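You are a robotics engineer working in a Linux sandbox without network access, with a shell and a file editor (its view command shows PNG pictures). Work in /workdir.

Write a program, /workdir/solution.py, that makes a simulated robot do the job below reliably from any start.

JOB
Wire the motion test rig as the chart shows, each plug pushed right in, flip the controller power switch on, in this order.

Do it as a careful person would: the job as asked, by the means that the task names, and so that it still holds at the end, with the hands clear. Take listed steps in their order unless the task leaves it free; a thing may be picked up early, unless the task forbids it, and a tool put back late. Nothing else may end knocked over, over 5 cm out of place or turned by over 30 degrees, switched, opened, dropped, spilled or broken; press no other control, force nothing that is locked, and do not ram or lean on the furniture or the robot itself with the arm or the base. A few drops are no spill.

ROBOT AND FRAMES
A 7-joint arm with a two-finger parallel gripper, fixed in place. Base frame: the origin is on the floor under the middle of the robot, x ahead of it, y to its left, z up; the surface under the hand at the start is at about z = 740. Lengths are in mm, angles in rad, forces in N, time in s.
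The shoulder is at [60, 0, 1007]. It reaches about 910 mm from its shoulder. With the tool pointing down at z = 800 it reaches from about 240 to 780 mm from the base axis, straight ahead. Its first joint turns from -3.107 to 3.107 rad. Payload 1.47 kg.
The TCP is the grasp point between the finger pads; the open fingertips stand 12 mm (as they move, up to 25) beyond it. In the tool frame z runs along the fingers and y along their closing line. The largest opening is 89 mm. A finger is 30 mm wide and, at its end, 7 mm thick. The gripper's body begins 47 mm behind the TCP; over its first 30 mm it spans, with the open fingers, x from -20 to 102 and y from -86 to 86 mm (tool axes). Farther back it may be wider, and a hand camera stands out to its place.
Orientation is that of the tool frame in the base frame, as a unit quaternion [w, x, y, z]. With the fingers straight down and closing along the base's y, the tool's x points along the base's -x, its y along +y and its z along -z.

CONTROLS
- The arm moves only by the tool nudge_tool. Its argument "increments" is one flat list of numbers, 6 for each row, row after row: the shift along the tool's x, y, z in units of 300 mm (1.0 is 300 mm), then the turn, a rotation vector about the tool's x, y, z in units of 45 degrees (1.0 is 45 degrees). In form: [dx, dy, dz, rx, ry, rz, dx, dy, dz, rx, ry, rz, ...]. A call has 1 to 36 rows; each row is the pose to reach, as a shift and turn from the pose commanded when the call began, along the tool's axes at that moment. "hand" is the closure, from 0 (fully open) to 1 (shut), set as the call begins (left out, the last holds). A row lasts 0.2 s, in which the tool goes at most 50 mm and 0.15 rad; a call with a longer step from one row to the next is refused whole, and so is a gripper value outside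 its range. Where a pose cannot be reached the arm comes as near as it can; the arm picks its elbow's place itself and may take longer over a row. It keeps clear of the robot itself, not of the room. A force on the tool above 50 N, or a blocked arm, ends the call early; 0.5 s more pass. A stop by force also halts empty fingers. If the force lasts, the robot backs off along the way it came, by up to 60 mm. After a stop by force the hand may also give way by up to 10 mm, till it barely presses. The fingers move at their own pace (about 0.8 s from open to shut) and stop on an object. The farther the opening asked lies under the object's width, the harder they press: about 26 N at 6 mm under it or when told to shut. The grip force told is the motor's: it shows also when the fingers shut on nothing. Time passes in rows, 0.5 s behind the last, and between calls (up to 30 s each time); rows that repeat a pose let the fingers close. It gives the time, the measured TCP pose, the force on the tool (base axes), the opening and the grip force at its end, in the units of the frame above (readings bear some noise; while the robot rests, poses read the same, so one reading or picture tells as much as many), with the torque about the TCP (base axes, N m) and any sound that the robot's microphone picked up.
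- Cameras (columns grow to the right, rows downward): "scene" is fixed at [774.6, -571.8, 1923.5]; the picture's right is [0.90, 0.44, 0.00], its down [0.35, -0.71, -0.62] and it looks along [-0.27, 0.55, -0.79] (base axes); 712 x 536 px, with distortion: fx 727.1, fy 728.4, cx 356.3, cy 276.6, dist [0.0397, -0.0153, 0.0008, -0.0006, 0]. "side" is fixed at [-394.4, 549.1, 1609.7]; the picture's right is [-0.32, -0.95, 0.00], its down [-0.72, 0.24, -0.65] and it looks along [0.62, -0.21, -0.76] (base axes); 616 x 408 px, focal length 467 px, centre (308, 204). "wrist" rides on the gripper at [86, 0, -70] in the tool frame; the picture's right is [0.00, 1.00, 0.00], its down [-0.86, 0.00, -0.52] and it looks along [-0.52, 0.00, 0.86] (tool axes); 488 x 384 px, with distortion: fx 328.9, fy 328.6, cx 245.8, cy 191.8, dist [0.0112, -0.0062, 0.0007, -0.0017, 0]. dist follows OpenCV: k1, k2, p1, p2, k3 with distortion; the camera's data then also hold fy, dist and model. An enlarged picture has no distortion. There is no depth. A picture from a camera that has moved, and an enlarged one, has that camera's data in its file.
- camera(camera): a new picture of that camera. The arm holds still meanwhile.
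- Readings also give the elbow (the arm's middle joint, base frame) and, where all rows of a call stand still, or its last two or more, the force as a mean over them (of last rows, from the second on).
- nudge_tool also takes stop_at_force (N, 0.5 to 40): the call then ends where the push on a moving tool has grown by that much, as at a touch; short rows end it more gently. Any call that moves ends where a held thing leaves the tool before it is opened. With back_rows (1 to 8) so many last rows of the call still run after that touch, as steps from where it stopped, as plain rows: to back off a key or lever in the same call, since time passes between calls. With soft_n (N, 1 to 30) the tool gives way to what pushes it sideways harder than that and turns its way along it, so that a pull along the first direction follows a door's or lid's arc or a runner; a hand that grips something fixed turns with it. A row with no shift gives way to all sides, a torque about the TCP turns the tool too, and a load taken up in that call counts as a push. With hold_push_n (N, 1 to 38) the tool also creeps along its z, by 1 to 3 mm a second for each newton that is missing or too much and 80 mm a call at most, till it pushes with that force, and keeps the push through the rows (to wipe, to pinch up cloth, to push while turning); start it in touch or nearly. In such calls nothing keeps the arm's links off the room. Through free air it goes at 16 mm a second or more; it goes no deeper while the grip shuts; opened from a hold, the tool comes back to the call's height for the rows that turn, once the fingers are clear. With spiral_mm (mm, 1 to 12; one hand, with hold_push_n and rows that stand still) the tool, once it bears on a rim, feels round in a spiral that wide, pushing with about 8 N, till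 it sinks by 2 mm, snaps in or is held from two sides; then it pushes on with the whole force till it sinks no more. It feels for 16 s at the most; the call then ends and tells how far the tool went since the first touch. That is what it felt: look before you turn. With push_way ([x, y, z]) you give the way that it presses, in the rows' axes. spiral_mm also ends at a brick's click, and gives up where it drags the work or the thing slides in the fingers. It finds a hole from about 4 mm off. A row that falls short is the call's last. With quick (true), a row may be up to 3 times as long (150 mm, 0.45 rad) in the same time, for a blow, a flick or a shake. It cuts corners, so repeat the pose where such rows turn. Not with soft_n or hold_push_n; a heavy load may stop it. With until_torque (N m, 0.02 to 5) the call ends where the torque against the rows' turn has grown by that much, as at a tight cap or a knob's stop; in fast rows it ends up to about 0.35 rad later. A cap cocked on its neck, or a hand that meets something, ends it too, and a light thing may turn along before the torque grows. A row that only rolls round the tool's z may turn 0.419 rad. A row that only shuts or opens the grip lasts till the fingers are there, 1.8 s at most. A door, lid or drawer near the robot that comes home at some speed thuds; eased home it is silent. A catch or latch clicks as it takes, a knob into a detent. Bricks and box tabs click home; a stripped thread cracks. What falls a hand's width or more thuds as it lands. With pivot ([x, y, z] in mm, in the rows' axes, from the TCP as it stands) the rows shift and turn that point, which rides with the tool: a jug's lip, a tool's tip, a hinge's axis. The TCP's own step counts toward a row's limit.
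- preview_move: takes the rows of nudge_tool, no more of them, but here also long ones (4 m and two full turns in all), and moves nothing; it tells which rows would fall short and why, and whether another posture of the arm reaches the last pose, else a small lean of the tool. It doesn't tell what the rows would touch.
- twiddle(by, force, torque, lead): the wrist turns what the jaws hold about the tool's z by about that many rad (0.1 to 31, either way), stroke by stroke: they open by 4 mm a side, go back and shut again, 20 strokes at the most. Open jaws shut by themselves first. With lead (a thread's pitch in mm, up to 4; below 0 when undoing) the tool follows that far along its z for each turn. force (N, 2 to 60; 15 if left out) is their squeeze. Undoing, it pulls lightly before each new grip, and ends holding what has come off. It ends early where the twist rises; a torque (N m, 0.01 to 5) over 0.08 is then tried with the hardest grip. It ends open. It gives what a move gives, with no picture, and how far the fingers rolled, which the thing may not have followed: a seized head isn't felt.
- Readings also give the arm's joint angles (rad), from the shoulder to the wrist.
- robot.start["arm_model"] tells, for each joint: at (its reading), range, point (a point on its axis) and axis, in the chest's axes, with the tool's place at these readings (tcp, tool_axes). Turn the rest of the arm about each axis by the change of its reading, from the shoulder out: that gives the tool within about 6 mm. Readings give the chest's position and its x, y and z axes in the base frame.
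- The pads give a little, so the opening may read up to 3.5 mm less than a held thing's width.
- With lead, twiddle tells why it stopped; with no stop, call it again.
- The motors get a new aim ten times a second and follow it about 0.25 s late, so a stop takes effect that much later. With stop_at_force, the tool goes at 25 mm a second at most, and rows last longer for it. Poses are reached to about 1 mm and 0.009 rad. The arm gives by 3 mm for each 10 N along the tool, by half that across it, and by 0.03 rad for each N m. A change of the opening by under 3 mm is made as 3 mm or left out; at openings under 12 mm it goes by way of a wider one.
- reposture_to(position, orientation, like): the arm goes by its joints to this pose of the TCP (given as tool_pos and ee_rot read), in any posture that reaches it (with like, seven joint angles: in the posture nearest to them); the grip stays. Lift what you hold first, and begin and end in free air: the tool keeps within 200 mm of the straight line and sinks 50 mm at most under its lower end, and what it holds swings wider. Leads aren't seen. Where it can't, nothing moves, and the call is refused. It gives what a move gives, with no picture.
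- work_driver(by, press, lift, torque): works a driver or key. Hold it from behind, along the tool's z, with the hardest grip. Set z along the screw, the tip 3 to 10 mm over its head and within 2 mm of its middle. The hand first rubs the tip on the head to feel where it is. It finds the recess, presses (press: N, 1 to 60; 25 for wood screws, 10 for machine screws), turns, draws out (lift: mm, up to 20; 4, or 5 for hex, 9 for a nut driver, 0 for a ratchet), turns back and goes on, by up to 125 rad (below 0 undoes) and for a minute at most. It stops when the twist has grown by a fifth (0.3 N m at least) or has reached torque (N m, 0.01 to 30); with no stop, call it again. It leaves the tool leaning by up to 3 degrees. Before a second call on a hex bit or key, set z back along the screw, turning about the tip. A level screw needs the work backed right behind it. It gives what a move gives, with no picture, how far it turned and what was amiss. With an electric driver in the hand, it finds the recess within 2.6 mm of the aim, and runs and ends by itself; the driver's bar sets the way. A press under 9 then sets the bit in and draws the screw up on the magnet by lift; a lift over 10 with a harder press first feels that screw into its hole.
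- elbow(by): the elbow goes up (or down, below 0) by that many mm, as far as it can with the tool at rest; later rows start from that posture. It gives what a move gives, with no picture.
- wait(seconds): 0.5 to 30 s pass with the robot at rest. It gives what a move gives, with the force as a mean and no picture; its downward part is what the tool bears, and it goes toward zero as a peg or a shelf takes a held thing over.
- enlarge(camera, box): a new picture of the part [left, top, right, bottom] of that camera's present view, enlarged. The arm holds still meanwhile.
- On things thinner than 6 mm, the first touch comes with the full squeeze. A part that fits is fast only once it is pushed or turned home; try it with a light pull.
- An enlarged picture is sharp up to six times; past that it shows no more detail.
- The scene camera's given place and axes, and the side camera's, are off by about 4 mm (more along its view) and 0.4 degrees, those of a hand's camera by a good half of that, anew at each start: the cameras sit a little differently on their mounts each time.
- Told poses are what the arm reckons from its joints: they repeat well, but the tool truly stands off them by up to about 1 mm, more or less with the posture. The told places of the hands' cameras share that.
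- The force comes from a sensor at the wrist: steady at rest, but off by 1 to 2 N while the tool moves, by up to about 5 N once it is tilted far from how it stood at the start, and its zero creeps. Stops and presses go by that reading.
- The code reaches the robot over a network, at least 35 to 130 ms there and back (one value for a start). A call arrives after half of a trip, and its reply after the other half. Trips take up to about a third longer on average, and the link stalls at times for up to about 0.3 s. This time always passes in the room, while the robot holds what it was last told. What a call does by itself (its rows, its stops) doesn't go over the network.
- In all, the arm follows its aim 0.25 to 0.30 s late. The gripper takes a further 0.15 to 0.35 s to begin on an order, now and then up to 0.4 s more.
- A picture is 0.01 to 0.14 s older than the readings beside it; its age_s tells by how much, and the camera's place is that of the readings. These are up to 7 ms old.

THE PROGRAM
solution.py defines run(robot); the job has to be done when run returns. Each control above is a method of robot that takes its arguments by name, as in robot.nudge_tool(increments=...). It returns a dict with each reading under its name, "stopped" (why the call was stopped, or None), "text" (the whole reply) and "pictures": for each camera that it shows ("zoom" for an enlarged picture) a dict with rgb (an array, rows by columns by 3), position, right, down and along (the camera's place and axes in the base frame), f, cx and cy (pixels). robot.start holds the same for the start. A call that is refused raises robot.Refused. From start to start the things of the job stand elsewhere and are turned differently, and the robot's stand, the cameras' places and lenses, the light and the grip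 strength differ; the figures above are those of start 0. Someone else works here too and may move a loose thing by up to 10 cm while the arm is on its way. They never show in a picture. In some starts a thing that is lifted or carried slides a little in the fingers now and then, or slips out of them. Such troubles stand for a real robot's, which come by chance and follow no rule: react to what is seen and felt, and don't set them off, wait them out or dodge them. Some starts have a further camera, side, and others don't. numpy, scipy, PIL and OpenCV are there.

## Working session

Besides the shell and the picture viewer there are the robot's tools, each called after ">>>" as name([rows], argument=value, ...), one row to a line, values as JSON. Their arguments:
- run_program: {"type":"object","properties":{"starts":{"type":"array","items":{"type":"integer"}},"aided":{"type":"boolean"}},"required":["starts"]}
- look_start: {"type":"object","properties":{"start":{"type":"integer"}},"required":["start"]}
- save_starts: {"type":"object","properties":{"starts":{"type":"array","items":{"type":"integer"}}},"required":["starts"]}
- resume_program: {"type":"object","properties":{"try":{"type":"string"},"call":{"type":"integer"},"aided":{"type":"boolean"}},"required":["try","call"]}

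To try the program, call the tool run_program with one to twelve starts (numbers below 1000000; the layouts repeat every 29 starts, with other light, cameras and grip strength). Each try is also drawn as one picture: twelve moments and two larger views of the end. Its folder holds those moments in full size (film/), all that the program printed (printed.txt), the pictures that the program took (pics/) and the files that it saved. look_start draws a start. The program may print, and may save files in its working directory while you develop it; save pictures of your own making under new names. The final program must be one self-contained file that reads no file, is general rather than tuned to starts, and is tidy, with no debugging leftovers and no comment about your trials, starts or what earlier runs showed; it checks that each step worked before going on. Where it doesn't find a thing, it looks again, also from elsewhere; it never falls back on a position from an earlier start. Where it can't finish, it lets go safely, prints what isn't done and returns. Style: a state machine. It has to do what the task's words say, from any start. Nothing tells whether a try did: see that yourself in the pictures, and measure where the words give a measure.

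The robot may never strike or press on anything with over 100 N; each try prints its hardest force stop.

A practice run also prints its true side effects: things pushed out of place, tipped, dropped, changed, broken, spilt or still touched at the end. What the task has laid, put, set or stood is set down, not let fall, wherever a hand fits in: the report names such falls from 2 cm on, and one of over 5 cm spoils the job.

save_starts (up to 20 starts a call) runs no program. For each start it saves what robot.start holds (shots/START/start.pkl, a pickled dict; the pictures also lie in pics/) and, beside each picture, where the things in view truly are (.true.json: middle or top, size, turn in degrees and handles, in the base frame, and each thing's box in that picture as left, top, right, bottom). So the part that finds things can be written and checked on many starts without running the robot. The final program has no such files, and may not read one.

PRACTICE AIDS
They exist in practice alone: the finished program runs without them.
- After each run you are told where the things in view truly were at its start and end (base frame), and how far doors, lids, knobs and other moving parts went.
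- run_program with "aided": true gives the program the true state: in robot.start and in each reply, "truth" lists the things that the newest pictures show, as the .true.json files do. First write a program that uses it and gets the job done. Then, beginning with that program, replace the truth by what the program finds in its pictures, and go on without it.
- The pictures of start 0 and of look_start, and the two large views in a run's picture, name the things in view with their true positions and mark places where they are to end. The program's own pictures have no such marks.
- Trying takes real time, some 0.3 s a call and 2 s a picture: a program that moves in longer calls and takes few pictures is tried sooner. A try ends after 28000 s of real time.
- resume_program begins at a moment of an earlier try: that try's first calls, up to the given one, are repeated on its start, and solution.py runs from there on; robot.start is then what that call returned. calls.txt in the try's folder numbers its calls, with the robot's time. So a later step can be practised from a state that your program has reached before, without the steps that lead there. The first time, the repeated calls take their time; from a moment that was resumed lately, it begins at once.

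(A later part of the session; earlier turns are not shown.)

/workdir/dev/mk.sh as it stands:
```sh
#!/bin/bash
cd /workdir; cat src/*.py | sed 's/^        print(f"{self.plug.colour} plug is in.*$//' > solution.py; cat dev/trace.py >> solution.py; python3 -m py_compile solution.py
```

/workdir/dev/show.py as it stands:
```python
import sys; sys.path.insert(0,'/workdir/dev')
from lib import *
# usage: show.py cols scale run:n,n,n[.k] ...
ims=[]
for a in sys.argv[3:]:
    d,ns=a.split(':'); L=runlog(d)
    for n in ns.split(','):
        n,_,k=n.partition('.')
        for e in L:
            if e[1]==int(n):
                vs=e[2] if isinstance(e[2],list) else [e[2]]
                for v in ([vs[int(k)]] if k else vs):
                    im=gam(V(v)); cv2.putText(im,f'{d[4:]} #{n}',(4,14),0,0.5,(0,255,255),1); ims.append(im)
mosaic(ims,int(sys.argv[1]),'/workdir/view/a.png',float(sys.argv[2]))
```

```bash
cd /workdir; dev/sum.sh $(ls runs | tail -3)
```

```text
== 049_start178
#574 Y w19.5 q0.58 19.2F[6.1,-11.0] q0.56 dp-0.471 #594:lay_aside
#607 Y w15.2 16.6ok | 1174s inspect 0.5 0.5 0.5 1.0 0.5 0.75 1.0 0.75 1.5 1.5
#650 1187s flip_switch
#661 1210s finish
== 050_start176
#421 X #423:tug ([55,-82],[199,-135],60,by,[170,0]) PT2.3
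#447 X w14.8 dp-0.127 15.3ok | 875s inspect 3.0 2.75 3.5 3.0 3.0 3.0 2.25 3.25 2.25 3.0
#487 889s flip_switch
#498 912s finish
== 051_start185
#389 fan(0.98) #391:tug ([-164,-69],[20,-153],0,by,[92,38]) PT3.1
#414 fan g(o24,l6,c1.5) w13.9 14.6ok | 780s inspect 6.75 6.75 6.5 6.5 6.25 5.75 6.5 6.0 6.0 5.5
#455 792s flip_switch
#466 815s finish
```

```bash
cd /workdir; sed -n 4,28p runs/049_start178/log.txt | cut -c1-190; cp -r src old/src11; cd dev; python3 show.py 2 1.0 049_start178:$(grep -o "held #[0-9]*" ../runs/049_start178/log.txt | head -2 | cut -d'#' -f2 | paste -sd,)
```

```text
#574 1061s aim ('green', 'controller Y', 1.2)
     table #576 g(51,-214,0|1.07)
#576 1065s grip {'p': 0.0, 'r': 0.0, 'o': 26, 's': 5, 'l': np.float64(1.8), 'c': 0.0}
     #580 STOP stopped in row 7: the force on the tool changed by as much as was aske  F [-0.9, -0.2, 1.2] z 765.2 w 26.5
#582 1078s lift 19.5
#583 1080s carry 
#585 1088s check_hold ([0.7, 0.3, 0.4], 19.5)
     held #586 [19.7, -0.0, 18.4] d [-1.1, 0.1, 2.0] roll 0.56 pitch 0.0 d 0.072 q 0.58 w 19.5
#586 1088s insert 
     #589 STOP stopped in row 5: the force on the tool changed by as much as was aske  F [-0.8, -0.1, -0.8] z 793.8 w 19.2
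     push 38 soft from 19.2 False face-socket [6.1, -11.0, -10.6] F [0.5, -36.5, -1.3] w 15.2 tilt [0.047, 0.556, 0.011]
     push 2 soft from 11.0 False face-socket [1.3, -11.7, -2.8] F [0.4, -3.0, -1.1] w 14.8 tilt [0.036, 0.571, 0.022]
#591 1100s back_off 
#593 1103s check_hold ([0.2, 0.4, 0.7], 14.8)
     held #594 [18.6, 0.1, 20.4] d [-1.3, 0.8, -11.1] roll -0.0 pitch 0.07 d -0.471 q 0.56 w 14.8
#594 1103s lay_aside 
#599 1119s survey 
     table #607 g(121,-142,28|1.35)
#607 1129s choose 
#607 1129s aim ('green', 'controller Y', 1.35)
     table #609 g(120,-145,26|1.04)
#609 1133s grip {'p': 0.0, 'r': -0.0, 'o': 26, 's': 5, 'l': np.float64(1.8), 'c': 0.0}
     #616 STOP stopped in row 7: the force on the tool changed by as much as was aske  F [-0.6, -0.1, -0.1] z 765.6 w 26.5
#618 1148s lift 15.2
#619 1149s carry 
```

View /workdir/view/a.png

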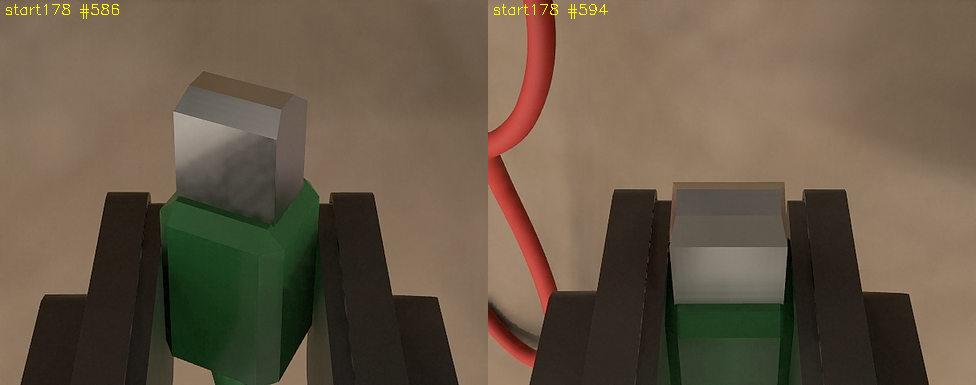

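```bash
cd /workdir; dev/mk.sh
```

```text
(no output)
```

>>> run_program(starts=[236,234,216,222,226,203,214,210,218,224,229,265])

```text
start 236: the program ran to its end; ended at 872 s after 478 calls; force stops 0; side effects: none; picture: runs/052_start236/film.png
truly, at the start (base frame, mm): red lead middle [36.0, 542.0, 746.0]; red plug middle [-101.0, 667.0, 747.0], turned 51.0 degrees; red plug middle [186.0, 434.0, 747.0], turned -129.0 degrees; green lead middle [106.0, 491.0, 747.0]; green plug middle [-52.0, 587.0, 747.0], turned 59.0 degrees; green plug middle [266.0, 397.0, 747.0], turned -121.0 degrees; blue lead middle [118.0, 408.0, 743.0]; blue plug middle [7.0, 555.0, 747.0], turned 37.0 degrees; blue plug middle [228.0, 262.0, 747.0], turned -143.0 degrees; white lead middle [530.0, 142.0, 744.0]; white plug middle [370.0, 233.0, 747.0], turned 68.0 degrees; white plug middle [672.0, 23.0, 747.0], turned -136.0 degrees; yellow lead middle [451.0, 260.0, 743.0]; yellow plug middle [352.0, 415.0, 747.0], turned 36.0 degrees; yellow plug middle [551.0, 104.0, 747.0], turned -141.0 degrees; controller power switch middle [448.0, 405.0, 818.0], turned to -0.0 degrees (shut 0.0, open 50.0)
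truly, at the end (base frame, mm): red lead middle [178.0, 496.0, 760.0]; red plug middle [182.0, 623.0, 778.0], turned -44.0 degrees; red plug middle [304.0, 500.0, 778.0], turned -45.0 degrees; green lead middle [243.0, 437.0, 762.0]; green plug middle [244.0, 561.0, 778.0], turned -45.0 degrees; green plug middle [336.0, 469.0, 778.0], turned -44.0 degrees; blue lead middle [355.0, 318.0, 758.0]; blue plug middle [366.0, 436.0, 778.0], turned -45.0 degrees; blue plug middle [484.0, 318.0, 778.0], turned -45.0 degrees; white lead middle [408.0, 274.0, 759.0]; white plug middle [398.0, 407.0, 778.0], turned -45.0 degrees; white plug middle [539.0, 266.0, 778.0], turned -45.0 degrees; yellow lead middle [452.0, 238.0, 758.0]; yellow plug middle [429.0, 376.0, 778.0], turned -45.0 degrees; yellow plug middle [588.0, 217.0, 778.0], turned -45.0 degrees; controller power switch middle [456.0, 414.0, 818.0], turned to 50.0 degrees (shut 0.0, open 50.0)
truly, parts that move: controller power switch turns from 0 (shut) to 50 (open) degrees: -0 at the start, -0 to 50 on the way, 50 at the end
the controller is switched on
871 {'survey': 15, 'insert': 10, 'lay_aside': 2, 'tug': 2} {'Y motor': 0.5, 'controller FAN': 0.5}

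start 234: the program ran to its end; ended at 844 s after 457 calls; force stops 0; side effects: none; picture: runs/052_start234/film.png
truly, at the start (base frame, mm): red lead middle [255.0, 421.0, 743.0]; red plug middle [91.0, 507.0, 747.0], turned 63.0 degrees; red plug middle [418.0, 334.0, 747.0], turned -118.0 degrees; green lead middle [165.0, 436.0, 743.0]; green plug middle [50.0, 581.0, 747.0], turned 38.0 degrees; green plug middle [280.0, 291.0, 747.0], turned -142.0 degrees; blue lead middle [319.0, 538.0, 743.0]; blue plug middle [211.0, 684.0, 747.0], turned 38.0 degrees; blue plug middle [437.0, 396.0, 747.0], turned -142.0 degrees; white lead middle [484.0, 309.0, 743.0]; white plug middle [342.0, 427.0, 747.0], turned 50.0 degrees; white plug middle [626.0, 191.0, 747.0], turned -131.0 degrees; yellow lead middle [564.0, 162.0, 743.0]; yellow plug middle [495.0, 331.0, 747.0], turned 17.0 degrees; yellow plug middle [648.0, -2.0, 747.0], turned -156.0 degrees; controller power switch middle [518.0, 405.0, 818.0], turned to -0.0 degrees (shut 0.0, open 50.0)
truly, at the end (base frame, mm): red lead middle [249.0, 498.0, 758.0]; red plug middle [252.0, 623.0, 778.0], turned -46.0 degrees; red plug middle [375.0, 500.0, 778.0], turned -45.0 degrees; green lead middle [291.0, 450.0, 759.0]; green plug middle [314.0, 561.0, 778.0], turned -46.0 degrees; green plug middle [406.0, 469.0, 778.0], turned -45.0 degrees; blue lead middle [415.0, 332.0, 757.0]; blue plug middle [437.0, 436.0, 778.0], turned -42.0 degrees; blue plug middle [555.0, 318.0, 778.0], turned -45.0 degrees; white lead middle [473.0, 327.0, 762.0]; white plug middle [469.0, 407.0, 778.0], turned -45.0 degrees; white plug middle [610.0, 266.0, 778.0], turned -45.0 degrees; yellow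 lead middle [523.0, 237.0, 758.0]; yellow plug middle [500.0, 376.0, 778.0], turned -45.0 degrees; yellow plug middle [659.0, 217.0, 778.0], turned -45.0 degrees; controller power switch middle [527.0, 414.0, 818.0], turned to 50.0 degrees (shut 0.0, open 50.0)
truly, parts that move: controller power switch turns from 0 (shut) to 50 (open) degrees: -0 at the start, -0 to 50 on the way, 50 at the end
the controller is switched on
843 {'survey': 14, 'insert': 10, 'let_go': 1, 'lay_aside': 1, 'tug': 1} {'controller X': 1.5}

start 216: the program ran to its end; ended at 964 s after 524 calls; force stops 0; side effects: none; picture: runs/052_start216/film.png
truly, at the start (base frame, mm): red lead middle [150.0, 417.0, 743.0]; red plug middle [13.0, 542.0, 747.0], turned 48.0 degrees; red plug middle [286.0, 292.0, 747.0], turned -133.0 degrees; green lead middle [254.0, 505.0, 744.0]; green plug middle [94.0, 598.0, 747.0], turned 60.0 degrees; green plug middle [415.0, 413.0, 747.0], turned -120.0 degrees; blue lead middle [252.0, 589.0, 743.0]; blue plug middle [170.0, 753.0, 747.0], turned 27.0 degrees; blue plug middle [338.0, 428.0, 748.0], turned -150.0 degrees; white lead middle [560.0, 215.0, 744.0]; white plug middle [431.0, 344.0, 747.0], turned 44.0 degrees; white plug middle [684.0, 80.0, 747.0], turned -139.0 degrees; yellow lead middle [609.0, 170.0, 744.0]; yellow plug middle [462.0, 282.0, 747.0], turned 50.0 degrees; yellow plug middle [761.0, 65.0, 747.0], turned -123.0 degrees; controller power switch middle [554.0, 370.0, 818.0], turned to -0.0 degrees (shut 0.0, open 50.0)
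truly, at the end (base frame, mm): red lead middle [285.0, 462.0, 759.0]; red plug middle [288.0, 587.0, 777.0], turned -45.0 degrees; red plug middle [410.0, 464.0, 778.0], turned -45.0 degrees; green lead middle [403.0, 433.0, 768.0]; green plug middle [350.0, 525.0, 778.0], turned -44.0 degrees; green plug middle [442.0, 433.0, 778.0], turned -45.0 degrees; blue lead middle [464.0, 282.0, 759.0]; blue plug middle [472.0, 401.0, 778.0], turned -45.0 degrees; blue plug middle [590.0, 282.0, 778.0], turned -45.0 degrees; white lead middle [516.0, 239.0, 759.0]; white plug middle [504.0, 372.0, 778.0], turned -45.0 degrees; white plug middle [645.0, 231.0, 778.0], turned -45.0 degrees; yellow lead middle [565.0, 201.0, 761.0]; yellow plug middle [536.0, 341.0, 778.0], turned -45.0 degrees; yellow plug middle [694.0, 181.0, 778.0], turned -45.0 degrees; controller power switch middle [562.0, 378.0, 818.0], turned to 50.0 degrees (shut 0.0, open 50.0)
truly, parts that move: controller power switch turns from 0 (shut) to 50 (open) degrees: -0 at the start, -0 to 50 on the way, 50 at the end
the controller is switched on
964 {'survey': 17, 'insert': 10, 'let_go': 1, 'lay_aside': 5} {'controller FAN': 1, 'X motor': 1}

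start 222: the program ran to its end; ended at 907 s after 512 calls; force stops 0; side effects: none; picture: runs/052_start222/film.png
truly, at the start (base frame, mm): red lead middle [56.0, 438.0, 743.0]; red plug middle [-74.0, 570.0, 747.0], turned 45.0 degrees; red plug middle [186.0, 307.0, 747.0], turned -135.0 degrees; green lead middle [233.0, 477.0, 744.0]; green plug middle [131.0, 631.0, 747.0], turned 34.0 degrees; green plug middle [335.0, 323.0, 747.0], turned -146.0 degrees; blue lead middle [152.0, 544.0, 744.0]; blue plug middle [2.0, 650.0, 747.0], turned 55.0 degrees; blue plug middle [301.0, 438.0, 747.0], turned -126.0 degrees; white lead middle [397.0, 119.0, 743.0]; white plug middle [260.0, 243.0, 747.0], turned 48.0 degrees; white plug middle [534.0, -6.0, 747.0], turned -132.0 degrees; yellow lead middle [517.0, 213.0, 743.0]; yellow plug middle [378.0, 335.0, 747.0], turned 49.0 degrees; yellow plug middle [657.0, 91.0, 747.0], turned -131.0 degrees; controller power switch middle [483.0, 370.0, 818.0], turned to -0.0 degrees (shut 0.0, open 50.0)
truly, at the end (base frame, mm): red lead middle [214.0, 462.0, 759.0]; red plug middle [217.0, 588.0, 778.0], turned -45.0 degrees; red plug middle [340.0, 465.0, 778.0], turned -45.0 degrees; green lead middle [270.0, 406.0, 758.0]; green plug middle [279.0, 525.0, 778.0], turned 136.0 degrees; green plug middle [371.0, 434.0, 778.0], turned 135.0 degrees; blue lead middle [388.0, 325.0, 762.0]; blue plug middle [401.0, 401.0, 778.0], turned -45.0 degrees; blue plug middle [519.0, 283.0, 778.0], turned -47.0 degrees; white lead middle [443.0, 239.0, 760.0]; white plug middle [434.0, 372.0, 778.0], turned -45.0 degrees; white plug middle [574.0, 231.0, 778.0], turned -45.0 degrees; yellow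 lead middle [487.0, 203.0, 758.0]; yellow plug middle [465.0, 340.0, 778.0], turned -45.0 degrees; yellow plug middle [624.0, 181.0, 778.0], turned -45.0 degrees; controller power switch middle [491.0, 378.0, 818.0], turned to 50.0 degrees (shut 0.0, open 50.0)
truly, parts that move: controller power switch turns from 0 (shut) to 50 (open) degrees: -0 at the start, -0 to 50 on the way, 50 at the end
the controller is switched on
906 {'survey': 16, 'insert': 11, 'lay_aside': 5} {'bed probe': 1}

start 226: the program ran to its end; ended at 706 s after 384 calls; force stops 0; side effects: none; picture: runs/052_start226/film.png
truly, at the start (base frame, mm): red lead middle [259.0, 438.0, 744.0]; red plug middle [124.0, 561.0, 747.0], turned 47.0 degrees; red plug middle [392.0, 313.0, 747.0], turned -134.0 degrees; green lead middle [282.0, 415.0, 744.0]; green plug middle [177.0, 562.0, 747.0], turned 42.0 degrees; green plug middle [380.0, 261.0, 747.0], turned -144.0 degrees; blue lead middle [280.0, 573.0, 743.0]; blue plug middle [131.0, 679.0, 747.0], turned 55.0 degrees; blue plug middle [430.0, 468.0, 747.0], turned -125.0 degrees; white lead middle [663.0, 109.0, 744.0]; white plug middle [590.0, 278.0, 747.0], turned 28.0 degrees; white plug middle [755.0, -47.0, 747.0], turned -135.0 degrees; yellow lead middle [599.0, 200.0, 743.0]; yellow plug middle [468.0, 333.0, 747.0], turned 42.0 degrees; yellow plug middle [734.0, 71.0, 747.0], turned -139.0 degrees; controller power switch middle [589.0, 405.0, 818.0], turned to -0.0 degrees (shut 0.0, open 50.0)
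truly, at the end (base frame, mm): red lead middle [367.0, 499.0, 764.0]; red plug middle [323.0, 623.0, 778.0], turned -43.0 degrees; red plug middle [446.0, 500.0, 778.0], turned -44.0 degrees; green lead middle [404.0, 450.0, 769.0]; green plug middle [385.0, 561.0, 778.0], turned -46.0 degrees; green plug middle [477.0, 469.0, 778.0], turned -45.0 degrees; blue lead middle [502.0, 314.0, 759.0]; blue plug middle [507.0, 436.0, 778.0], turned -45.0 degrees; blue plug middle [626.0, 318.0, 778.0], turned -45.0 degrees; white lead middle [549.0, 275.0, 759.0]; white plug middle [540.0, 407.0, 778.0], turned -45.0 degrees; white plug middle [680.0, 266.0, 778.0], turned -45.0 degrees; yellow lead middle [596.0, 237.0, 758.0]; yellow plug middle [571.0, 376.0, 778.0], turned -45.0 degrees; yellow plug middle [730.0, 217.0, 778.0], turned -45.0 degrees; controller power switch middle [597.0, 414.0, 818.0], turned to 50.0 degrees (shut 0.0, open 50.0)
truly, parts that move: controller power switch turns from 0 (shut) to 50 (open) degrees: -0 at the start, -0 to 50 on the way, 50 at the end
the controller is switched on
706 {'survey': 11, 'insert': 10} {}

start 203: the program ran to its end; ended at 2378 s after 1313 calls; force stops 0; side effects: none; picture: runs/052_start203/film.png
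truly, at the start (base frame, mm): red lead middle [228.0, 438.0, 743.0]; red plug middle [83.0, 552.0, 747.0], turned 52.0 degrees; red plug middle [374.0, 323.0, 747.0], turned -128.0 degrees; green lead middle [88.0, 407.0, 743.0]; green plug middle [-26.0, 553.0, 747.0], turned 38.0 degrees; green plug middle [202.0, 261.0, 747.0], turned -142.0 degrees; blue lead middle [204.0, 584.0, 743.0]; blue plug middle [102.0, 736.0, 747.0], turned 34.0 degrees; blue plug middle [305.0, 431.0, 747.0], turned -146.0 degrees; white lead middle [520.0, 54.0, 743.0]; white plug middle [389.0, 185.0, 747.0], turned 46.0 degrees; white plug middle [656.0, -72.0, 747.0], turned -134.0 degrees; yellow lead middle [454.0, 227.0, 743.0]; yellow plug middle [365.0, 389.0, 747.0], turned 29.0 degrees; yellow plug middle [544.0, 64.0, 747.0], turned -151.0 degrees; controller power switch middle [483.0, 370.0, 818.0], turned to -0.0 degrees (shut 0.0, open 50.0)
truly, at the end (base frame, mm): red lead middle [215.0, 462.0, 758.0]; red plug middle [217.0, 588.0, 778.0], turned -45.0 degrees; red plug middle [340.0, 465.0, 778.0], turned -45.0 degrees; green lead middle [255.0, 416.0, 759.0]; green plug middle [279.0, 525.0, 778.0], turned -45.0 degrees; green plug middle [371.0, 434.0, 778.0], turned -45.0 degrees; blue lead middle [381.0, 315.0, 770.0]; blue plug middle [400.0, 401.0, 779.0], turned -46.0 degrees; blue plug middle [519.0, 283.0, 778.0], turned -47.0 degrees; white lead middle [443.0, 239.0, 760.0]; white plug middle [434.0, 372.0, 778.0], turned -45.0 degrees; white plug middle [574.0, 231.0, 778.0], turned -45.0 degrees; yellow lead middle [489.0, 202.0, 758.0]; yellow plug middle [465.0, 340.0, 778.0], turned -45.0 degrees; yellow plug middle [624.0, 181.0, 778.0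], turned -45.0 degrees; controller power switch middle [491.0, 378.0, 818.0], turned to 50.0 degrees (shut 0.0, open 50.0)
truly, parts that move: controller power switch turns from 0 (shut) to 50 (open) degrees: -0 at the start, -0 to 50 on the way, 50 at the end
the controller is switched on
2378 {'survey': 48, 'insert': 10, 'lay_aside': 36, 'tug': 1} {'X motor': 1, 'controller X': 0.5}

start 214: the program ran to its end; ended at 840 s after 461 calls; force stops 0; side effects: none; picture: runs/052_start214/film.png
truly, at the start (base frame, mm): red lead middle [398.0, 295.0, 743.0]; red plug middle [368.0, 477.0, 747.0], turned 9.0 degrees; red plug middle [429.0, 112.0, 747.0], turned -170.0 degrees; green lead middle [440.0, 360.0, 743.0]; green plug middle [446.0, 545.0, 747.0], turned -2.0 degrees; green plug middle [434.0, 175.0, 747.0], turned 178.0 degrees; blue lead middle [543.0, 263.0, 743.0]; blue plug middle [535.0, 446.0, 747.0], turned 3.0 degrees; blue plug middle [552.0, 80.0, 747.0], turned -177.0 degrees; white lead middle [484.0, -45.0, 744.0]; white plug middle [482.0, 141.0, 747.0], turned 3.0 degrees; white plug middle [504.0, -229.0, 747.0], turned -177.0 degrees; yellow lead middle [471.0, -147.0, 743.0]; yellow plug middle [498.0, 36.0, 747.0], turned -8.0 degrees; yellow plug middle [444.0, -331.0, 747.0], turned 172.0 degrees; controller power switch middle [603.0, 70.0, 818.0], turned to -0.0 degrees (shut 0.0, open 50.0)
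truly, at the end (base frame, mm): red lead middle [478.0, 320.0, 758.0]; red plug middle [569.0, 412.0, 777.0], turned -90.0 degrees; red plug middle [569.0, 238.0, 778.0], turned -90.0 degrees; green lead middle [477.0, 274.0, 759.0]; green plug middle [569.0, 324.0, 778.0], turned -90.0 degrees; green plug middle [569.0, 194.0, 778.0], turned -91.0 degrees; blue lead middle [478.0, 78.0, 758.0]; blue plug middle [567.0, 150.0, 778.0], turned -90.0 degrees; blue plug middle [567.0, -18.0, 778.0], turned -90.0 degrees; white lead middle [483.0, 3.0, 759.0]; white plug middle [569.0, 106.0, 778.0], turned -90.0 degrees; white plug middle [569.0, -93.0, 778.0], turned -90.0 degrees; yellow lead middle [488.0, -53.0, 758.0]; yellow plug middle [569.0, 62.0, 778.0], turned -90.0 degrees; yellow plug middle [569.0, -163.0, 778.0], turned -90.0 degrees; controller power switch middle [615.0, 70.0, 818.0], turned to 50.0 degrees (shut 0.0, open 50.0)
truly, parts that move: controller power switch turns from 0 (shut) to 50 (open) degrees: -0 at the start, -0 to 50 on the way, 50 at the end
the controller is switched on
839 {'survey': 13, 'lay_aside': 2, 'insert': 11} {'fan': 1, 'controller STOP': 1}

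start 210: the program ran to its end; ended at 815 s after 445 calls; force stops 0; side effects: none; picture: runs/052_start210/film.png
truly, at the start (base frame, mm): red lead middle [280.0, 406.0, 743.0]; red plug middle [140.0, 518.0, 747.0], turned 61.0 degrees; red plug middle [409.0, 280.0, 747.0], turned -130.0 degrees; green lead middle [209.0, 435.0, 743.0]; green plug middle [93.0, 577.0, 747.0], turned 40.0 degrees; green plug middle [326.0, 292.0, 747.0], turned -139.0 degrees; blue lead middle [311.0, 543.0, 743.0]; blue plug middle [196.0, 686.0, 747.0], turned 39.0 degrees; blue plug middle [426.0, 400.0, 747.0], turned -141.0 degrees; white lead middle [605.0, 86.0, 743.0]; white plug middle [472.0, 215.0, 747.0], turned 46.0 degrees; white plug middle [738.0, -44.0, 747.0], turned -134.0 degrees; yellow lead middle [639.0, 214.0, 743.0]; yellow plug middle [490.0, 323.0, 747.0], turned 54.0 degrees; yellow plug middle [789.0, 104.0, 747.0], turned -126.0 degrees; controller power switch middle [589.0, 405.0, 818.0], turned to -0.0 degrees (shut 0.0, open 50.0)
truly, at the end (base frame, mm): red lead middle [322.0, 497.0, 758.0]; red plug middle [323.0, 623.0, 778.0], turned -45.0 degrees; red plug middle [446.0, 500.0, 778.0], turned -45.0 degrees; green lead middle [361.0, 451.0, 759.0]; green plug middle [385.0, 561.0, 778.0], turned -45.0 degrees; green plug middle [477.0, 469.0, 778.0], turned -45.0 degrees; blue lead middle [503.0, 314.0, 759.0]; blue plug middle [507.0, 436.0, 778.0], turned -45.0 degrees; blue plug middle [626.0, 318.0, 777.0], turned -45.0 degrees; white lead middle [549.0, 274.0, 759.0]; white plug middle [540.0, 407.0, 778.0], turned -45.0 degrees; white plug middle [680.0, 266.0, 778.0], turned -45.0 degrees;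 yellow lead middle [594.0, 237.0, 758.0]; yellow plug middle [571.0, 376.0, 778.0], turned -45.0 degrees; yellow plug middle [730.0, 217.0, 778.0], turned -45.0 degrees; controller power switch middle [597.0, 414.0, 818.0], turned to 50.0 degrees (shut 0.0, open 50.0)
truly, parts that move: controller power switch turns from 0 (shut) to 50 (open) degrees: -0 at the start, -0 to 50 on the way, 50 at the end
the controller is switched on
815 {'survey': 13, 'insert': 11, 'lay_aside': 2} {'controller STOP': 1, 'controller X': 1}

start 218: the program ran to its end; ended at 1174 s after 661 calls; force stops 0; side effects: none; picture: runs/052_start218/film.png
truly, at the start (base frame, mm): red lead middle [71.0, 512.0, 744.0]; red plug middle [-16.0, 676.0, 747.0], turned 32.0 degrees; red plug middle [177.0, 361.0, 747.0], turned -148.0 degrees; green lead middle [59.0, 491.0, 743.0]; green plug middle [-94.0, 595.0, 747.0], turned 56.0 degrees; green plug middle [212.0, 387.0, 747.0], turned -124.0 degrees; blue lead middle [184.0, 512.0, 743.0]; blue plug middle [33.0, 616.0, 747.0], turned 55.0 degrees; blue plug middle [334.0, 408.0, 747.0], turned -125.0 degrees; white lead middle [537.0, 174.0, 743.0]; white plug middle [399.0, 297.0, 747.0], turned 49.0 degrees; white plug middle [676.0, 51.0, 747.0], turned -131.0 degrees; yellow lead middle [430.0, 210.0, 743.0]; yellow plug middle [308.0, 349.0, 747.0], turned 41.0 degrees; yellow plug middle [553.0, 70.0, 747.0], turned -139.0 degrees; controller power switch middle [448.0, 405.0, 818.0], turned to -0.0 degrees (shut 0.0, open 50.0)
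truly, at the end (base frame, mm): red lead middle [177.0, 498.0, 759.0]; red plug middle [181.0, 623.0, 778.0], turned -45.0 degrees; red plug middle [305.0, 500.0, 778.0], turned -45.0 degrees; green lead middle [219.0, 451.0, 759.0]; green plug middle [243.0, 561.0, 778.0], turned -46.0 degrees; green plug middle [336.0, 469.0, 778.0], turned -45.0 degrees; blue lead middle [361.0, 314.0, 760.0]; blue plug middle [366.0, 436.0, 778.0], turned -45.0 degrees; blue plug middle [484.0, 318.0, 778.0], turned -45.0 degrees; white lead middle [408.0, 274.0, 759.0]; white plug middle [398.0, 407.0, 778.0], turned -45.0 degrees; white plug middle [539.0, 266.0, 778.0], turned -45.0 degrees; yellow lead middle [452.0, 237.0, 763.0]; yellow plug middle [429.0, 376.0, 778.0], turned -45.0 degrees; yellow plug middle [588.0, 217.0, 778.0], turned -45.0 degrees; controller power switch middle [456.0, 414.0, 818.0], turned to 50.0 degrees (shut 0.0, open 50.0)
truly, parts that move: controller power switch turns from 0 (shut) to 50 (open) degrees: -0 at the start, -0 to 50 on the way, 50 at the end
the controller is switched on
1174 {'survey': 22, 'insert': 10, 'lay_aside': 11} {'controller PROBE': 1}

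start 224: the program ran to its end; ended at 971 s after 547 calls; force stops 0; side effects: none; picture: runs/052_start224/film.png
truly, at the start (base frame, mm): red lead middle [421.0, 407.0, 744.0]; red plug middle [481.0, 581.0, 747.0], turned -17.0 degrees; red plug middle [375.0, 230.0, 747.0], turned 170.0 degrees; green lead middle [439.0, 373.0, 744.0]; green plug middle [432.0, 555.0, 747.0], turned -5.0 degrees; green plug middle [460.0, 190.0, 747.0], turned -176.0 degrees; blue lead middle [505.0, 294.0, 743.0]; blue plug middle [481.0, 475.0, 747.0], turned 8.0 degrees; blue plug middle [530.0, 112.0, 747.0], turned -172.0 degrees; white lead middle [425.0, -164.0, 747.0]; white plug middle [379.0, 17.0, 747.0], turned 15.0 degrees; white plug middle [474.0, -342.0, 747.0], turned -165.0 degrees; yellow lead middle [446.0, -77.0, 743.0]; yellow plug middle [449.0, 108.0, 747.0], turned -1.0 degrees; yellow plug middle [444.0, -263.0, 747.0], turned 179.0 degrees; controller power switch middle [603.0, 70.0, 818.0], turned to -0.0 degrees (shut 0.0, open 50.0)
truly, at the end (base frame, mm): red lead middle [478.0, 327.0, 758.0]; red plug middle [569.0, 412.0, 777.0], turned -90.0 degrees; red plug middle [569.0, 238.0, 778.0], turned -90.0 degrees; green lead middle [474.0, 267.0, 758.0]; green plug middle [569.0, 324.0, 778.0], turned -91.0 degrees; green plug middle [569.0, 194.0, 778.0], turned -89.0 degrees; blue lead middle [477.0, 70.0, 758.0]; blue plug middle [567.0, 150.0, 778.0], turned -90.0 degrees; blue plug middle [567.0, -18.0, 778.0], turned -90.0 degrees; white lead middle [482.0, 4.0, 764.0]; white plug middle [569.0, 106.0, 778.0], turned -90.0 degrees; white plug middle [569.0, -93.0, 778.0], turned -90.0 degrees; yellow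 lead middle [489.0, -53.0, 758.0]; yellow plug middle [569.0, 62.0, 778.0], turned -90.0 degrees; yellow plug middle [569.0, -163.0, 778.0], turned -90.0 degrees; controller power switch middle [615.0, 70.0, 818.0], turned to 50.0 degrees (shut 0.0, open 50.0)
truly, parts that move: controller power switch turns from 0 (shut) to 50 (open) degrees: -0 at the start, -0 to 50 on the way, 50 at the end
the controller is switched on
971 {'survey': 17, 'insert': 10, 'lay_aside': 5, 'tug': 1} {'controller FAN': 1, 'bed probe': 0.5}

start 229: the program ran to its end; ended at 829 s after 472 calls; force stops 0; side effects: none; picture: runs/052_start229/film.png
truly, at the start (base frame, mm): red lead middle [-21.0, 489.0, 743.0]; red plug middle [-155.0, 616.0, 747.0], turned 47.0 degrees; red plug middle [114.0, 362.0, 747.0], turned -133.0 degrees; green lead middle [175.0, 568.0, 743.0]; green plug middle [54.0, 708.0, 747.0], turned 41.0 degrees; green plug middle [294.0, 427.0, 747.0], turned -139.0 degrees; blue lead middle [188.0, 547.0, 744.0]; blue plug middle [40.0, 654.0, 747.0], turned 54.0 degrees; blue plug middle [337.0, 440.0, 747.0], turned -126.0 degrees; white lead middle [426.0, 199.0, 744.0]; white plug middle [256.0, 272.0, 747.0], turned 64.0 degrees; white plug middle [594.0, 121.0, 747.0], turned -119.0 degrees; yellow lead middle [458.0, 195.0, 743.0]; yellow plug middle [356.0, 348.0, 747.0], turned 34.0 degrees; yellow plug middle [557.0, 39.0, 747.0], turned -144.0 degrees; controller power switch middle [412.0, 441.0, 818.0], turned to -0.0 degrees (shut 0.0, open 50.0)
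truly, at the end (base frame, mm): red lead middle [143.0, 532.0, 759.0]; red plug middle [146.0, 658.0, 778.0], turned -45.0 degrees; red plug middle [269.0, 535.0, 778.0], turned -45.0 degrees; green lead middle [211.0, 475.0, 756.0]; green plug middle [209.0, 596.0, 778.0], turned -44.0 degrees; green plug middle [301.0, 504.0, 778.0], turned -43.0 degrees; blue lead middle [323.0, 365.0, 759.0]; blue plug middle [330.0, 472.0, 778.0], turned -45.0 degrees; blue plug middle [449.0, 353.0, 778.0], turned -45.0 degrees; white lead middle [382.0, 306.0, 760.0]; white plug middle [363.0, 442.0, 778.0], turned -45.0 degrees; white plug middle [504.0, 302.0, 778.0], turned -45.0 degrees; yellow lead middle [418.0, 275.0, 760.0]; yellow plug middle [394.0, 411.0, 778.0], turned -45.0 degrees; yellow plug middle [553.0, 252.0, 778.0], turned -45.0 degrees; controller power switch middle [420.0, 449.0, 818.0], turned to 50.0 degrees (shut 0.0, open 50.0)
truly, parts that move: controller power switch turns from 0 (shut) to 50 (open) degrees: -0 at the start, -0 to 50 on the way, 50 at the end
the controller is switched on
829 {'survey': 14, 'insert': 10, 'lay_aside': 3} {}

start 265: the program ran to its end; ended at 800 s after 441 calls; force stops 0; side effects: none; picture: runs/052_start265/film.png
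truly, at the start (base frame, mm): red lead middle [36.0, 542.0, 746.0]; red plug middle [-101.0, 667.0, 747.0], turned 51.0 degrees; red plug middle [186.0, 434.0, 747.0], turned -129.0 degrees; green lead middle [106.0, 491.0, 747.0]; green plug middle [-52.0, 587.0, 747.0], turned 59.0 degrees; green plug middle [266.0, 397.0, 747.0], turned -121.0 degrees; blue lead middle [118.0, 408.0, 743.0]; blue plug middle [7.0, 555.0, 747.0], turned 37.0 degrees; blue plug middle [228.0, 262.0, 747.0], turned -143.0 degrees; white lead middle [530.0, 142.0, 744.0]; white plug middle [370.0, 233.0, 747.0], turned 68.0 degrees; white plug middle [672.0, 22.0, 747.0], turned -136.0 degrees; yellow lead middle [452.0, 260.0, 743.0]; yellow plug middle [352.0, 414.0, 747.0], turned 36.0 degrees; yellow plug middle [551.0, 104.0, 747.0], turned -141.0 degrees; controller power switch middle [448.0, 405.0, 818.0], turned to -0.0 degrees (shut 0.0, open 50.0)
truly, at the end (base frame, mm): red lead middle [178.0, 497.0, 761.0]; red plug middle [182.0, 623.0, 778.0], turned -45.0 degrees; red plug middle [305.0, 500.0, 778.0], turned -45.0 degrees; green lead middle [226.0, 445.0, 762.0]; green plug middle [244.0, 561.0, 778.0], turned -45.0 degrees; green plug middle [335.0, 468.0, 778.0], turned -44.0 degrees; blue lead middle [373.0, 313.0, 759.0]; blue plug middle [366.0, 436.0, 778.0], turned -45.0 degrees; blue plug middle [484.0, 317.0, 777.0], turned -45.0 degrees; white lead middle [408.0, 274.0, 759.0]; white plug middle [398.0, 407.0, 778.0], turned -45.0 degrees; white plug middle [539.0, 266.0, 778.0], turned -45.0 degrees; yellow lead middle [453.0, 237.0, 758.0]; yellow plug middle [430.0, 376.0, 778.0], turned -45.0 degrees; yellow plug middle [588.0, 217.0, 778.0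], turned -45.0 degrees; controller power switch middle [456.0, 413.0, 818.0], turned to 50.0 degrees (shut 0.0, open 50.0)
truly, parts that move: controller power switch turns from 0 (shut) to 50 (open) degrees: -0 at the start, -0 to 50 on the way, 50 at the end
the controller is switched on
800 {'survey': 13, 'insert': 11, 'lay_aside': 2} {'end stop': 1, 'fan': 1}
```

```bash
cd /workdir; dev/sum.sh $(ls runs | tail -12) | cut -c1-400
```

```text
== 052_start203
#22 PROBE g(p0.12,r-0.1,l1.7,c0.6) w14.4 14.3ok | bed probe g(o24,l6,c1.5) w14.0 14.4ok | fan g(p0.12,r0.1,l1.7,c0.6) w14.4 11.3ok | X motor w14.8 #137:lay_aside
#151 X motor w14.8 #159:lay_aside
#174 X motor w14.8 #185:lay_aside
#201 X motor w14.8 #212:lay_aside
#228 X motor w14.8 #240:lay_aside
#256 X motor w14.8 #267:lay_aside
#282 X motor w14.8 #293:lay_aside
#308 X motor w14.8 #316:lay_aside
#331 X motor w14.8 #339:lay_aside
#354 X motor w14.8 #362:lay_aside
#377 X motor w15.2 #388:lay_aside
#403 X motor w14.8 #411:lay_aside
#425 X motor w15.2 #436:lay_aside
#451 X motor w14.8 #460:lay_aside
#475 X motor w14.8 #483:lay_aside
#497 X motor w14.8 #505:lay_aside
#520 X motor w14.8 #528:lay_aside
#542 X motor w14.8 #553:lay_aside
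#568 X motor w15.2 #579:lay_aside
#594 X motor w14.8 #603:lay_aside
#618 X motor w15.2 #628:lay_aside
#643 X motor w14.8 #654:lay_aside
#670 X motor w14.8 #680:lay_aside
#693 X motor w14.8 #701:lay_aside
#715 X motor w14.8 #723:lay_aside
#738 X motor w14.8 #746:lay_aside
#761 X motor w15.2 #776:lay_aside
#791 FAN w14.0 12.3ok | X(1.0) g(o21,s-7,c3.1) w15.2 #835:lay_aside
#853 end stop w14.0 q0.61 12.7ok | STOP w14.0 q0.55 15.6ok | X motor w14.8 #935:lay_aside
#950 Y motor w14.8 #961:lay_aside
#976 Y motor w15.2 #984:lay_aside
#999 X motor w14.8 #1010:lay_aside
#1025 X motor w15.2 13.8ok | Y motor w14.8 #1069:lay_aside
#1084 Y motor w15.2 #1095:lay_aside
#1111 Y motor w14.8 #1121:lay_aside
#1136 Y motor w14.8 #1147:lay_aside
#1163 Y motor w14.8 13.2ok | X g(o21,s-7,c3.1) DF #1212:tug ([112,-102],[148,-142],0,by,[69,-29]) PT3.2
#1233 X w14.8 14.4ok | Y w14.8 14.6ok | 2339s inspect 3.75 4.0 4.0 4.0 3.5 4.0 3.5 3.5 3.5 3.25
#1301 2353s flip_switch
#1312 2375s finish
== 052_start210
#23 bed probe w14.0 13.8ok | PROBE w14.0 13.0ok | end stop w14.0 15.3ok | STOP g(p0.34,r0.2,l1.6,c1.5) w14.4 q0.55 dp-0.439 #146:lay_aside
#159 STOP w14.0 12.9ok | fan w14.0 11.1ok | FAN w14.0 11.4ok | X w14.8 16.3F[1.1,2.0] dp-0.607 #281:lay_aside
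#295 X motor g(p0.12,o24,l6,c1.7) w14.8 12.1ok | Y motor w15.2 12.8ok | X w15.2 13.6ok | Y w14.8 14.3ok | 774s inspect 3.5 3.0 3.5 3.25 3.0 3.25 2.75 3.25 3.0 3.5
#433 788s flip_switch
#444 812s finish
== 052_start214
#25 fan g(p0.12,r0.28,o22.4,s11,l1.52,c2.3) w15.3 q0.56 dp-0.418 #40:lay_aside
#55 STOP w14.1 13.4F[0.1,2.1] dp-0.646 #77:lay_aside
#94 FAN w14.1 8.9ok | X w14.7 6.8ok | Y w15.3 11.2ok | Y motor w14.7 12.8ok | X motor w14.7 13.8ok | fan w14.1 8.7ok | STOP w14.1 13.0ok | end stop g(o24,l6,c1.5) w14.1 12.7ok | PROBE w14.1 16.4ok | bed probe w14.1 11.4ok | 799s inspect 2.75 2.25 2.5 3.0 3.0 2.75 2.75 3.0 3.0 2.75
#448 812s flip_switch
#460 836s finish
== 052_start216
#23 bed probe w14.0 7.9ok | PROBE g(o24,l6,c1.5) w14.0 6.9ok | end stop w14.0 13.1ok | STOP w14.0 10.2ok | fan g(o24,l6,c1.5) w14.0 10.0ok | FAN g(o24,l6,c1.5) w14.8 #203:let_go
#215 Y motor w15.1 #223:lay_aside
#238 Y motor w14.8 #246:lay_aside
#260 Y motor w14.8 #271:lay_aside
#287 Y motor w15.1 11.6ok | X motor w14.8 #331:lay_aside
#346 X motor w14.8 #361:lay_aside
#376 FAN w14.0 9.6ok | Y w14.8 13.1ok | X w14.8 8.2ok | X motor w14.8 8.6ok | 927s inspect 3.25 2.5 2.75 2.75 2.5 2.5 2.75 3.25 2.75 2.75
#513 940s flip_switch
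#523 961s finish
== 052_start218
#24 STOP w14.0 10.6ok | end stop w14.0 10.9ok | PROBE w14.0 dp-0.388 #107:lay_aside
#122 bed probe w14.0 10.4ok | fan w14.0 9.7ok | FAN g(o24,l6,c1.5) w14.0 12.2ok | X motor w15.2 #232:lay_aside
#248 X motor w14.8 #262:lay_aside
#277 X motor w14.8 #289:lay_aside
#305 X motor w14.8 #315:lay_aside
#330 X motor w14.8 #338:lay_aside
#353 X motor w14.8 #363:lay_aside
#378 X motor w14.8 #389:lay_aside
#404 X motor w15.2 #414:lay_aside
#430 X motor w14.8 12.3ok | X w14.8 10.9ok | Y motor w14.8 #505:lay_aside
#520 Y motor w14.8 #528:lay_aside
#543 Y motor w14.8 12.4ok | Y w14.8 13.0ok | PROBE w14.0 16.0ok | 1136s inspect 3.75 3.5 3.25 3.25 3.5 3.5 3.75 4.25 4.0 4.0
#649 1148s flip_switch
#659 1170s finish
== 052_start222
#24 bed probe w14.0 13.0F[-2.1,-0.7] q0.59 dp-0.612 #48:lay_aside
#64 PROBE w14.0 14.7ok | fan g(p0.12,o21,c0.5) w14.0 11.2ok | FAN g(o24,l6,c1.5) w14.0 14.0ok | Y motor g(p0.12,r-0.1,l1.7,c0.6) w15.6 15.7ok | Y w15.2 16.6ok | end stop w14.0 13.9ok | STOP w14.0 10.7ok | X motor w15.2 #302:lay_aside
#317 X motor w14.8 #325:lay_aside
#340 X motor w14.8 #348:lay_aside
#363 X motor w14.8 #374:lay_aside
#390 X motor w14.8 15.3ok | X w14.8 12.1ok | bed probe w14.0 9.2ok | 869s inspect 3.75 3.5 3.25 4.75 4.0 4.0 4.5 5.0 4.25 4.25
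#500 881s flip_switch
#511 903s finish
== 052_start224
#25 fan w14.0 8.2ok | FAN g(o24,l6,c1.5) w14.0 q0.59 #67:lay_aside
#82 Y w14.8 11.3ok | Y motor w14.8 #126:lay_aside
#141 Y motor w14.8 13.3ok | X w14.8 12.6ok | X motor w14.8 #229:lay_aside
#244 X motor w14.8 #258:lay_aside
#273 X motor w14.8 #285:lay_aside
#301 X motor w14.8 12.9ok | bed probe #337:tug ([-329,-139],[-209,-136],0,by,[120,50]) PT3.6
#361 PROBE w14.0 14.9ok | bed probe w14.0 16.8ok | end stop w14.0 12.9ok | STOP w14.0 12.8ok | FAN w14.0 12.9ok | 932s inspect 4.25 4.0 3.75 4.25 3.75 3.75 4.0 3.75 4.25 4.75
#534 945s flip_switch
#546 968s finish
== 052_start226
#23 bed probe w14.0 7.9ok | PROBE w14.0 9.5ok | STOP w14.0 13.3ok | end stop w14.0 8.3ok | fan w14.0 12.3ok | FAN w14.0 9.9ok | X motor w14.8 11.9ok | X w14.8 12.4ok | Y motor w15.2 11.0ok | Y w14.8 12.9ok | 669s inspect 3.5 3.0 2.75 3.25 2.75 3.0 3.0 3.25 3.25 3.5
#373 681s flip_switch
#383 703s finish
== 052_start229
#25 Y w14.8 5.3ok | Y motor g(p0.12,r-0.1,l1.7,c0.6) w15.1 10.5ok | bed probe w14.0 10.7ok | PROBE w14.0 15.2ok | fan w14.0 8.9ok | FAN g(o21,s-16,c3.9) w14.0 #203:lay_aside
#221 FAN w14.0 11.8ok | end stop w14.0 10.3ok | STOP w14.0 7.7ok | X motor w14.8 #339:lay_aside
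#355 X motor w14.8 #367:lay_aside
#384 X motor w15.1 7.5ok | X w14.8 11.2ok | 791s inspect 1.75 1.5 1.5 2.0 1.5 1.75 1.75 1.5 1.25 1.5
#460 804s flip_switch
#471 826s finish
== 052_start234
#23 fan g(p0.12,r0.2,l1.6,c1) w14.3 8.7ok | FAN w13.9 12.2ok | X w15.3 #109:let_go
#123 STOP g(o21,s-7,c3.1) w13.9 #137:lay_aside
#152 STOP w13.9 9.1ok | end stop g(r0.2,l1.6,c0.8) w13.9 q0.58 12.1ok | PROBE g(o24,l6,c1.5) w13.9 8.2ok | bed probe w13.9 12.1ok | X motor g(p0.12,o24,l6,c1.7) w15.0 11.1ok | Y motor w15.0 8.2ok | X(0.86) #352:tug ([81,-104],[128,-139],0,by,[100,-0]) PT3.7
#374 Y w15.3 13.4ok | X g(o24,l6,c1.5) w15.0 11.4ok | 806s inspect 3.5 2.5 4.0 3.75 3.75 3.75 3.0 4.25 3.5 4.25
#445 818s flip_switch
#456 840s finish
== 052_start236
#24 end stop w13.9 7.7ok | PROBE g(r-0.2,l1.6,c0.8) w13.9 10.1ok | STOP w13.9 11.7ok | bed probe w13.9 11.0ok | fan w13.9 11.0ok | FAN(0.92) g(o21,s-16,l6,c5.4) w13.9 #205:lay_aside
#221 Y w14.8 11.7ok | FAN(0.88) g(o21,s-16,c3.9) w13.9 #265:lay_aside
#280 Y motor #283:tug ([400,-189],[245,-151],0,by,[-92,38]) PT3.6
#303 Y motor w14.8 8.4ok | X motor w14.8 9.6ok | X g(o24,l6,c1.5) w14.8 11.9ok | FAN #402:tug ([100,-120],[77,-157],0,by,[0,-75]) PT3.1
#425 FAN w13.9 9.8ok | 834s inspect 2.25 1.5 1.5 2.0 2.0 1.5 1.5 2.25 1.75 2.0
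#467 847s flip_switch
#477 869s finish
== 052_start265
#24 end stop w13.9 12.7F[-1.3,2.4] q0.61 dp-0.524 #50:lay_aside
#65 PROBE g(r-0.2,l1.6,c0.8) w13.9 14.9ok | bed probe w13.9 11.5ok | fan w13.9 #150:lay_aside
#164 Y w15.1 13.1ok | fan w13.9 9.6ok | FAN w13.9 12.8ok | Y motor g(p0.12,o24,l6,c1.7) w14.8 12.9ok | X motor w14.8 14.1ok | X g(o24,l6,c1.5) w14.8 13.4ok | end stop w13.9 12.3ok | STOP w13.9 15.3ok | 763s inspect 3.25 2.5 3.0 4.0 3.75 3.75 4.75 3.75 4.25 4.0
#430 775s flip_switch
#440 797s finish
```

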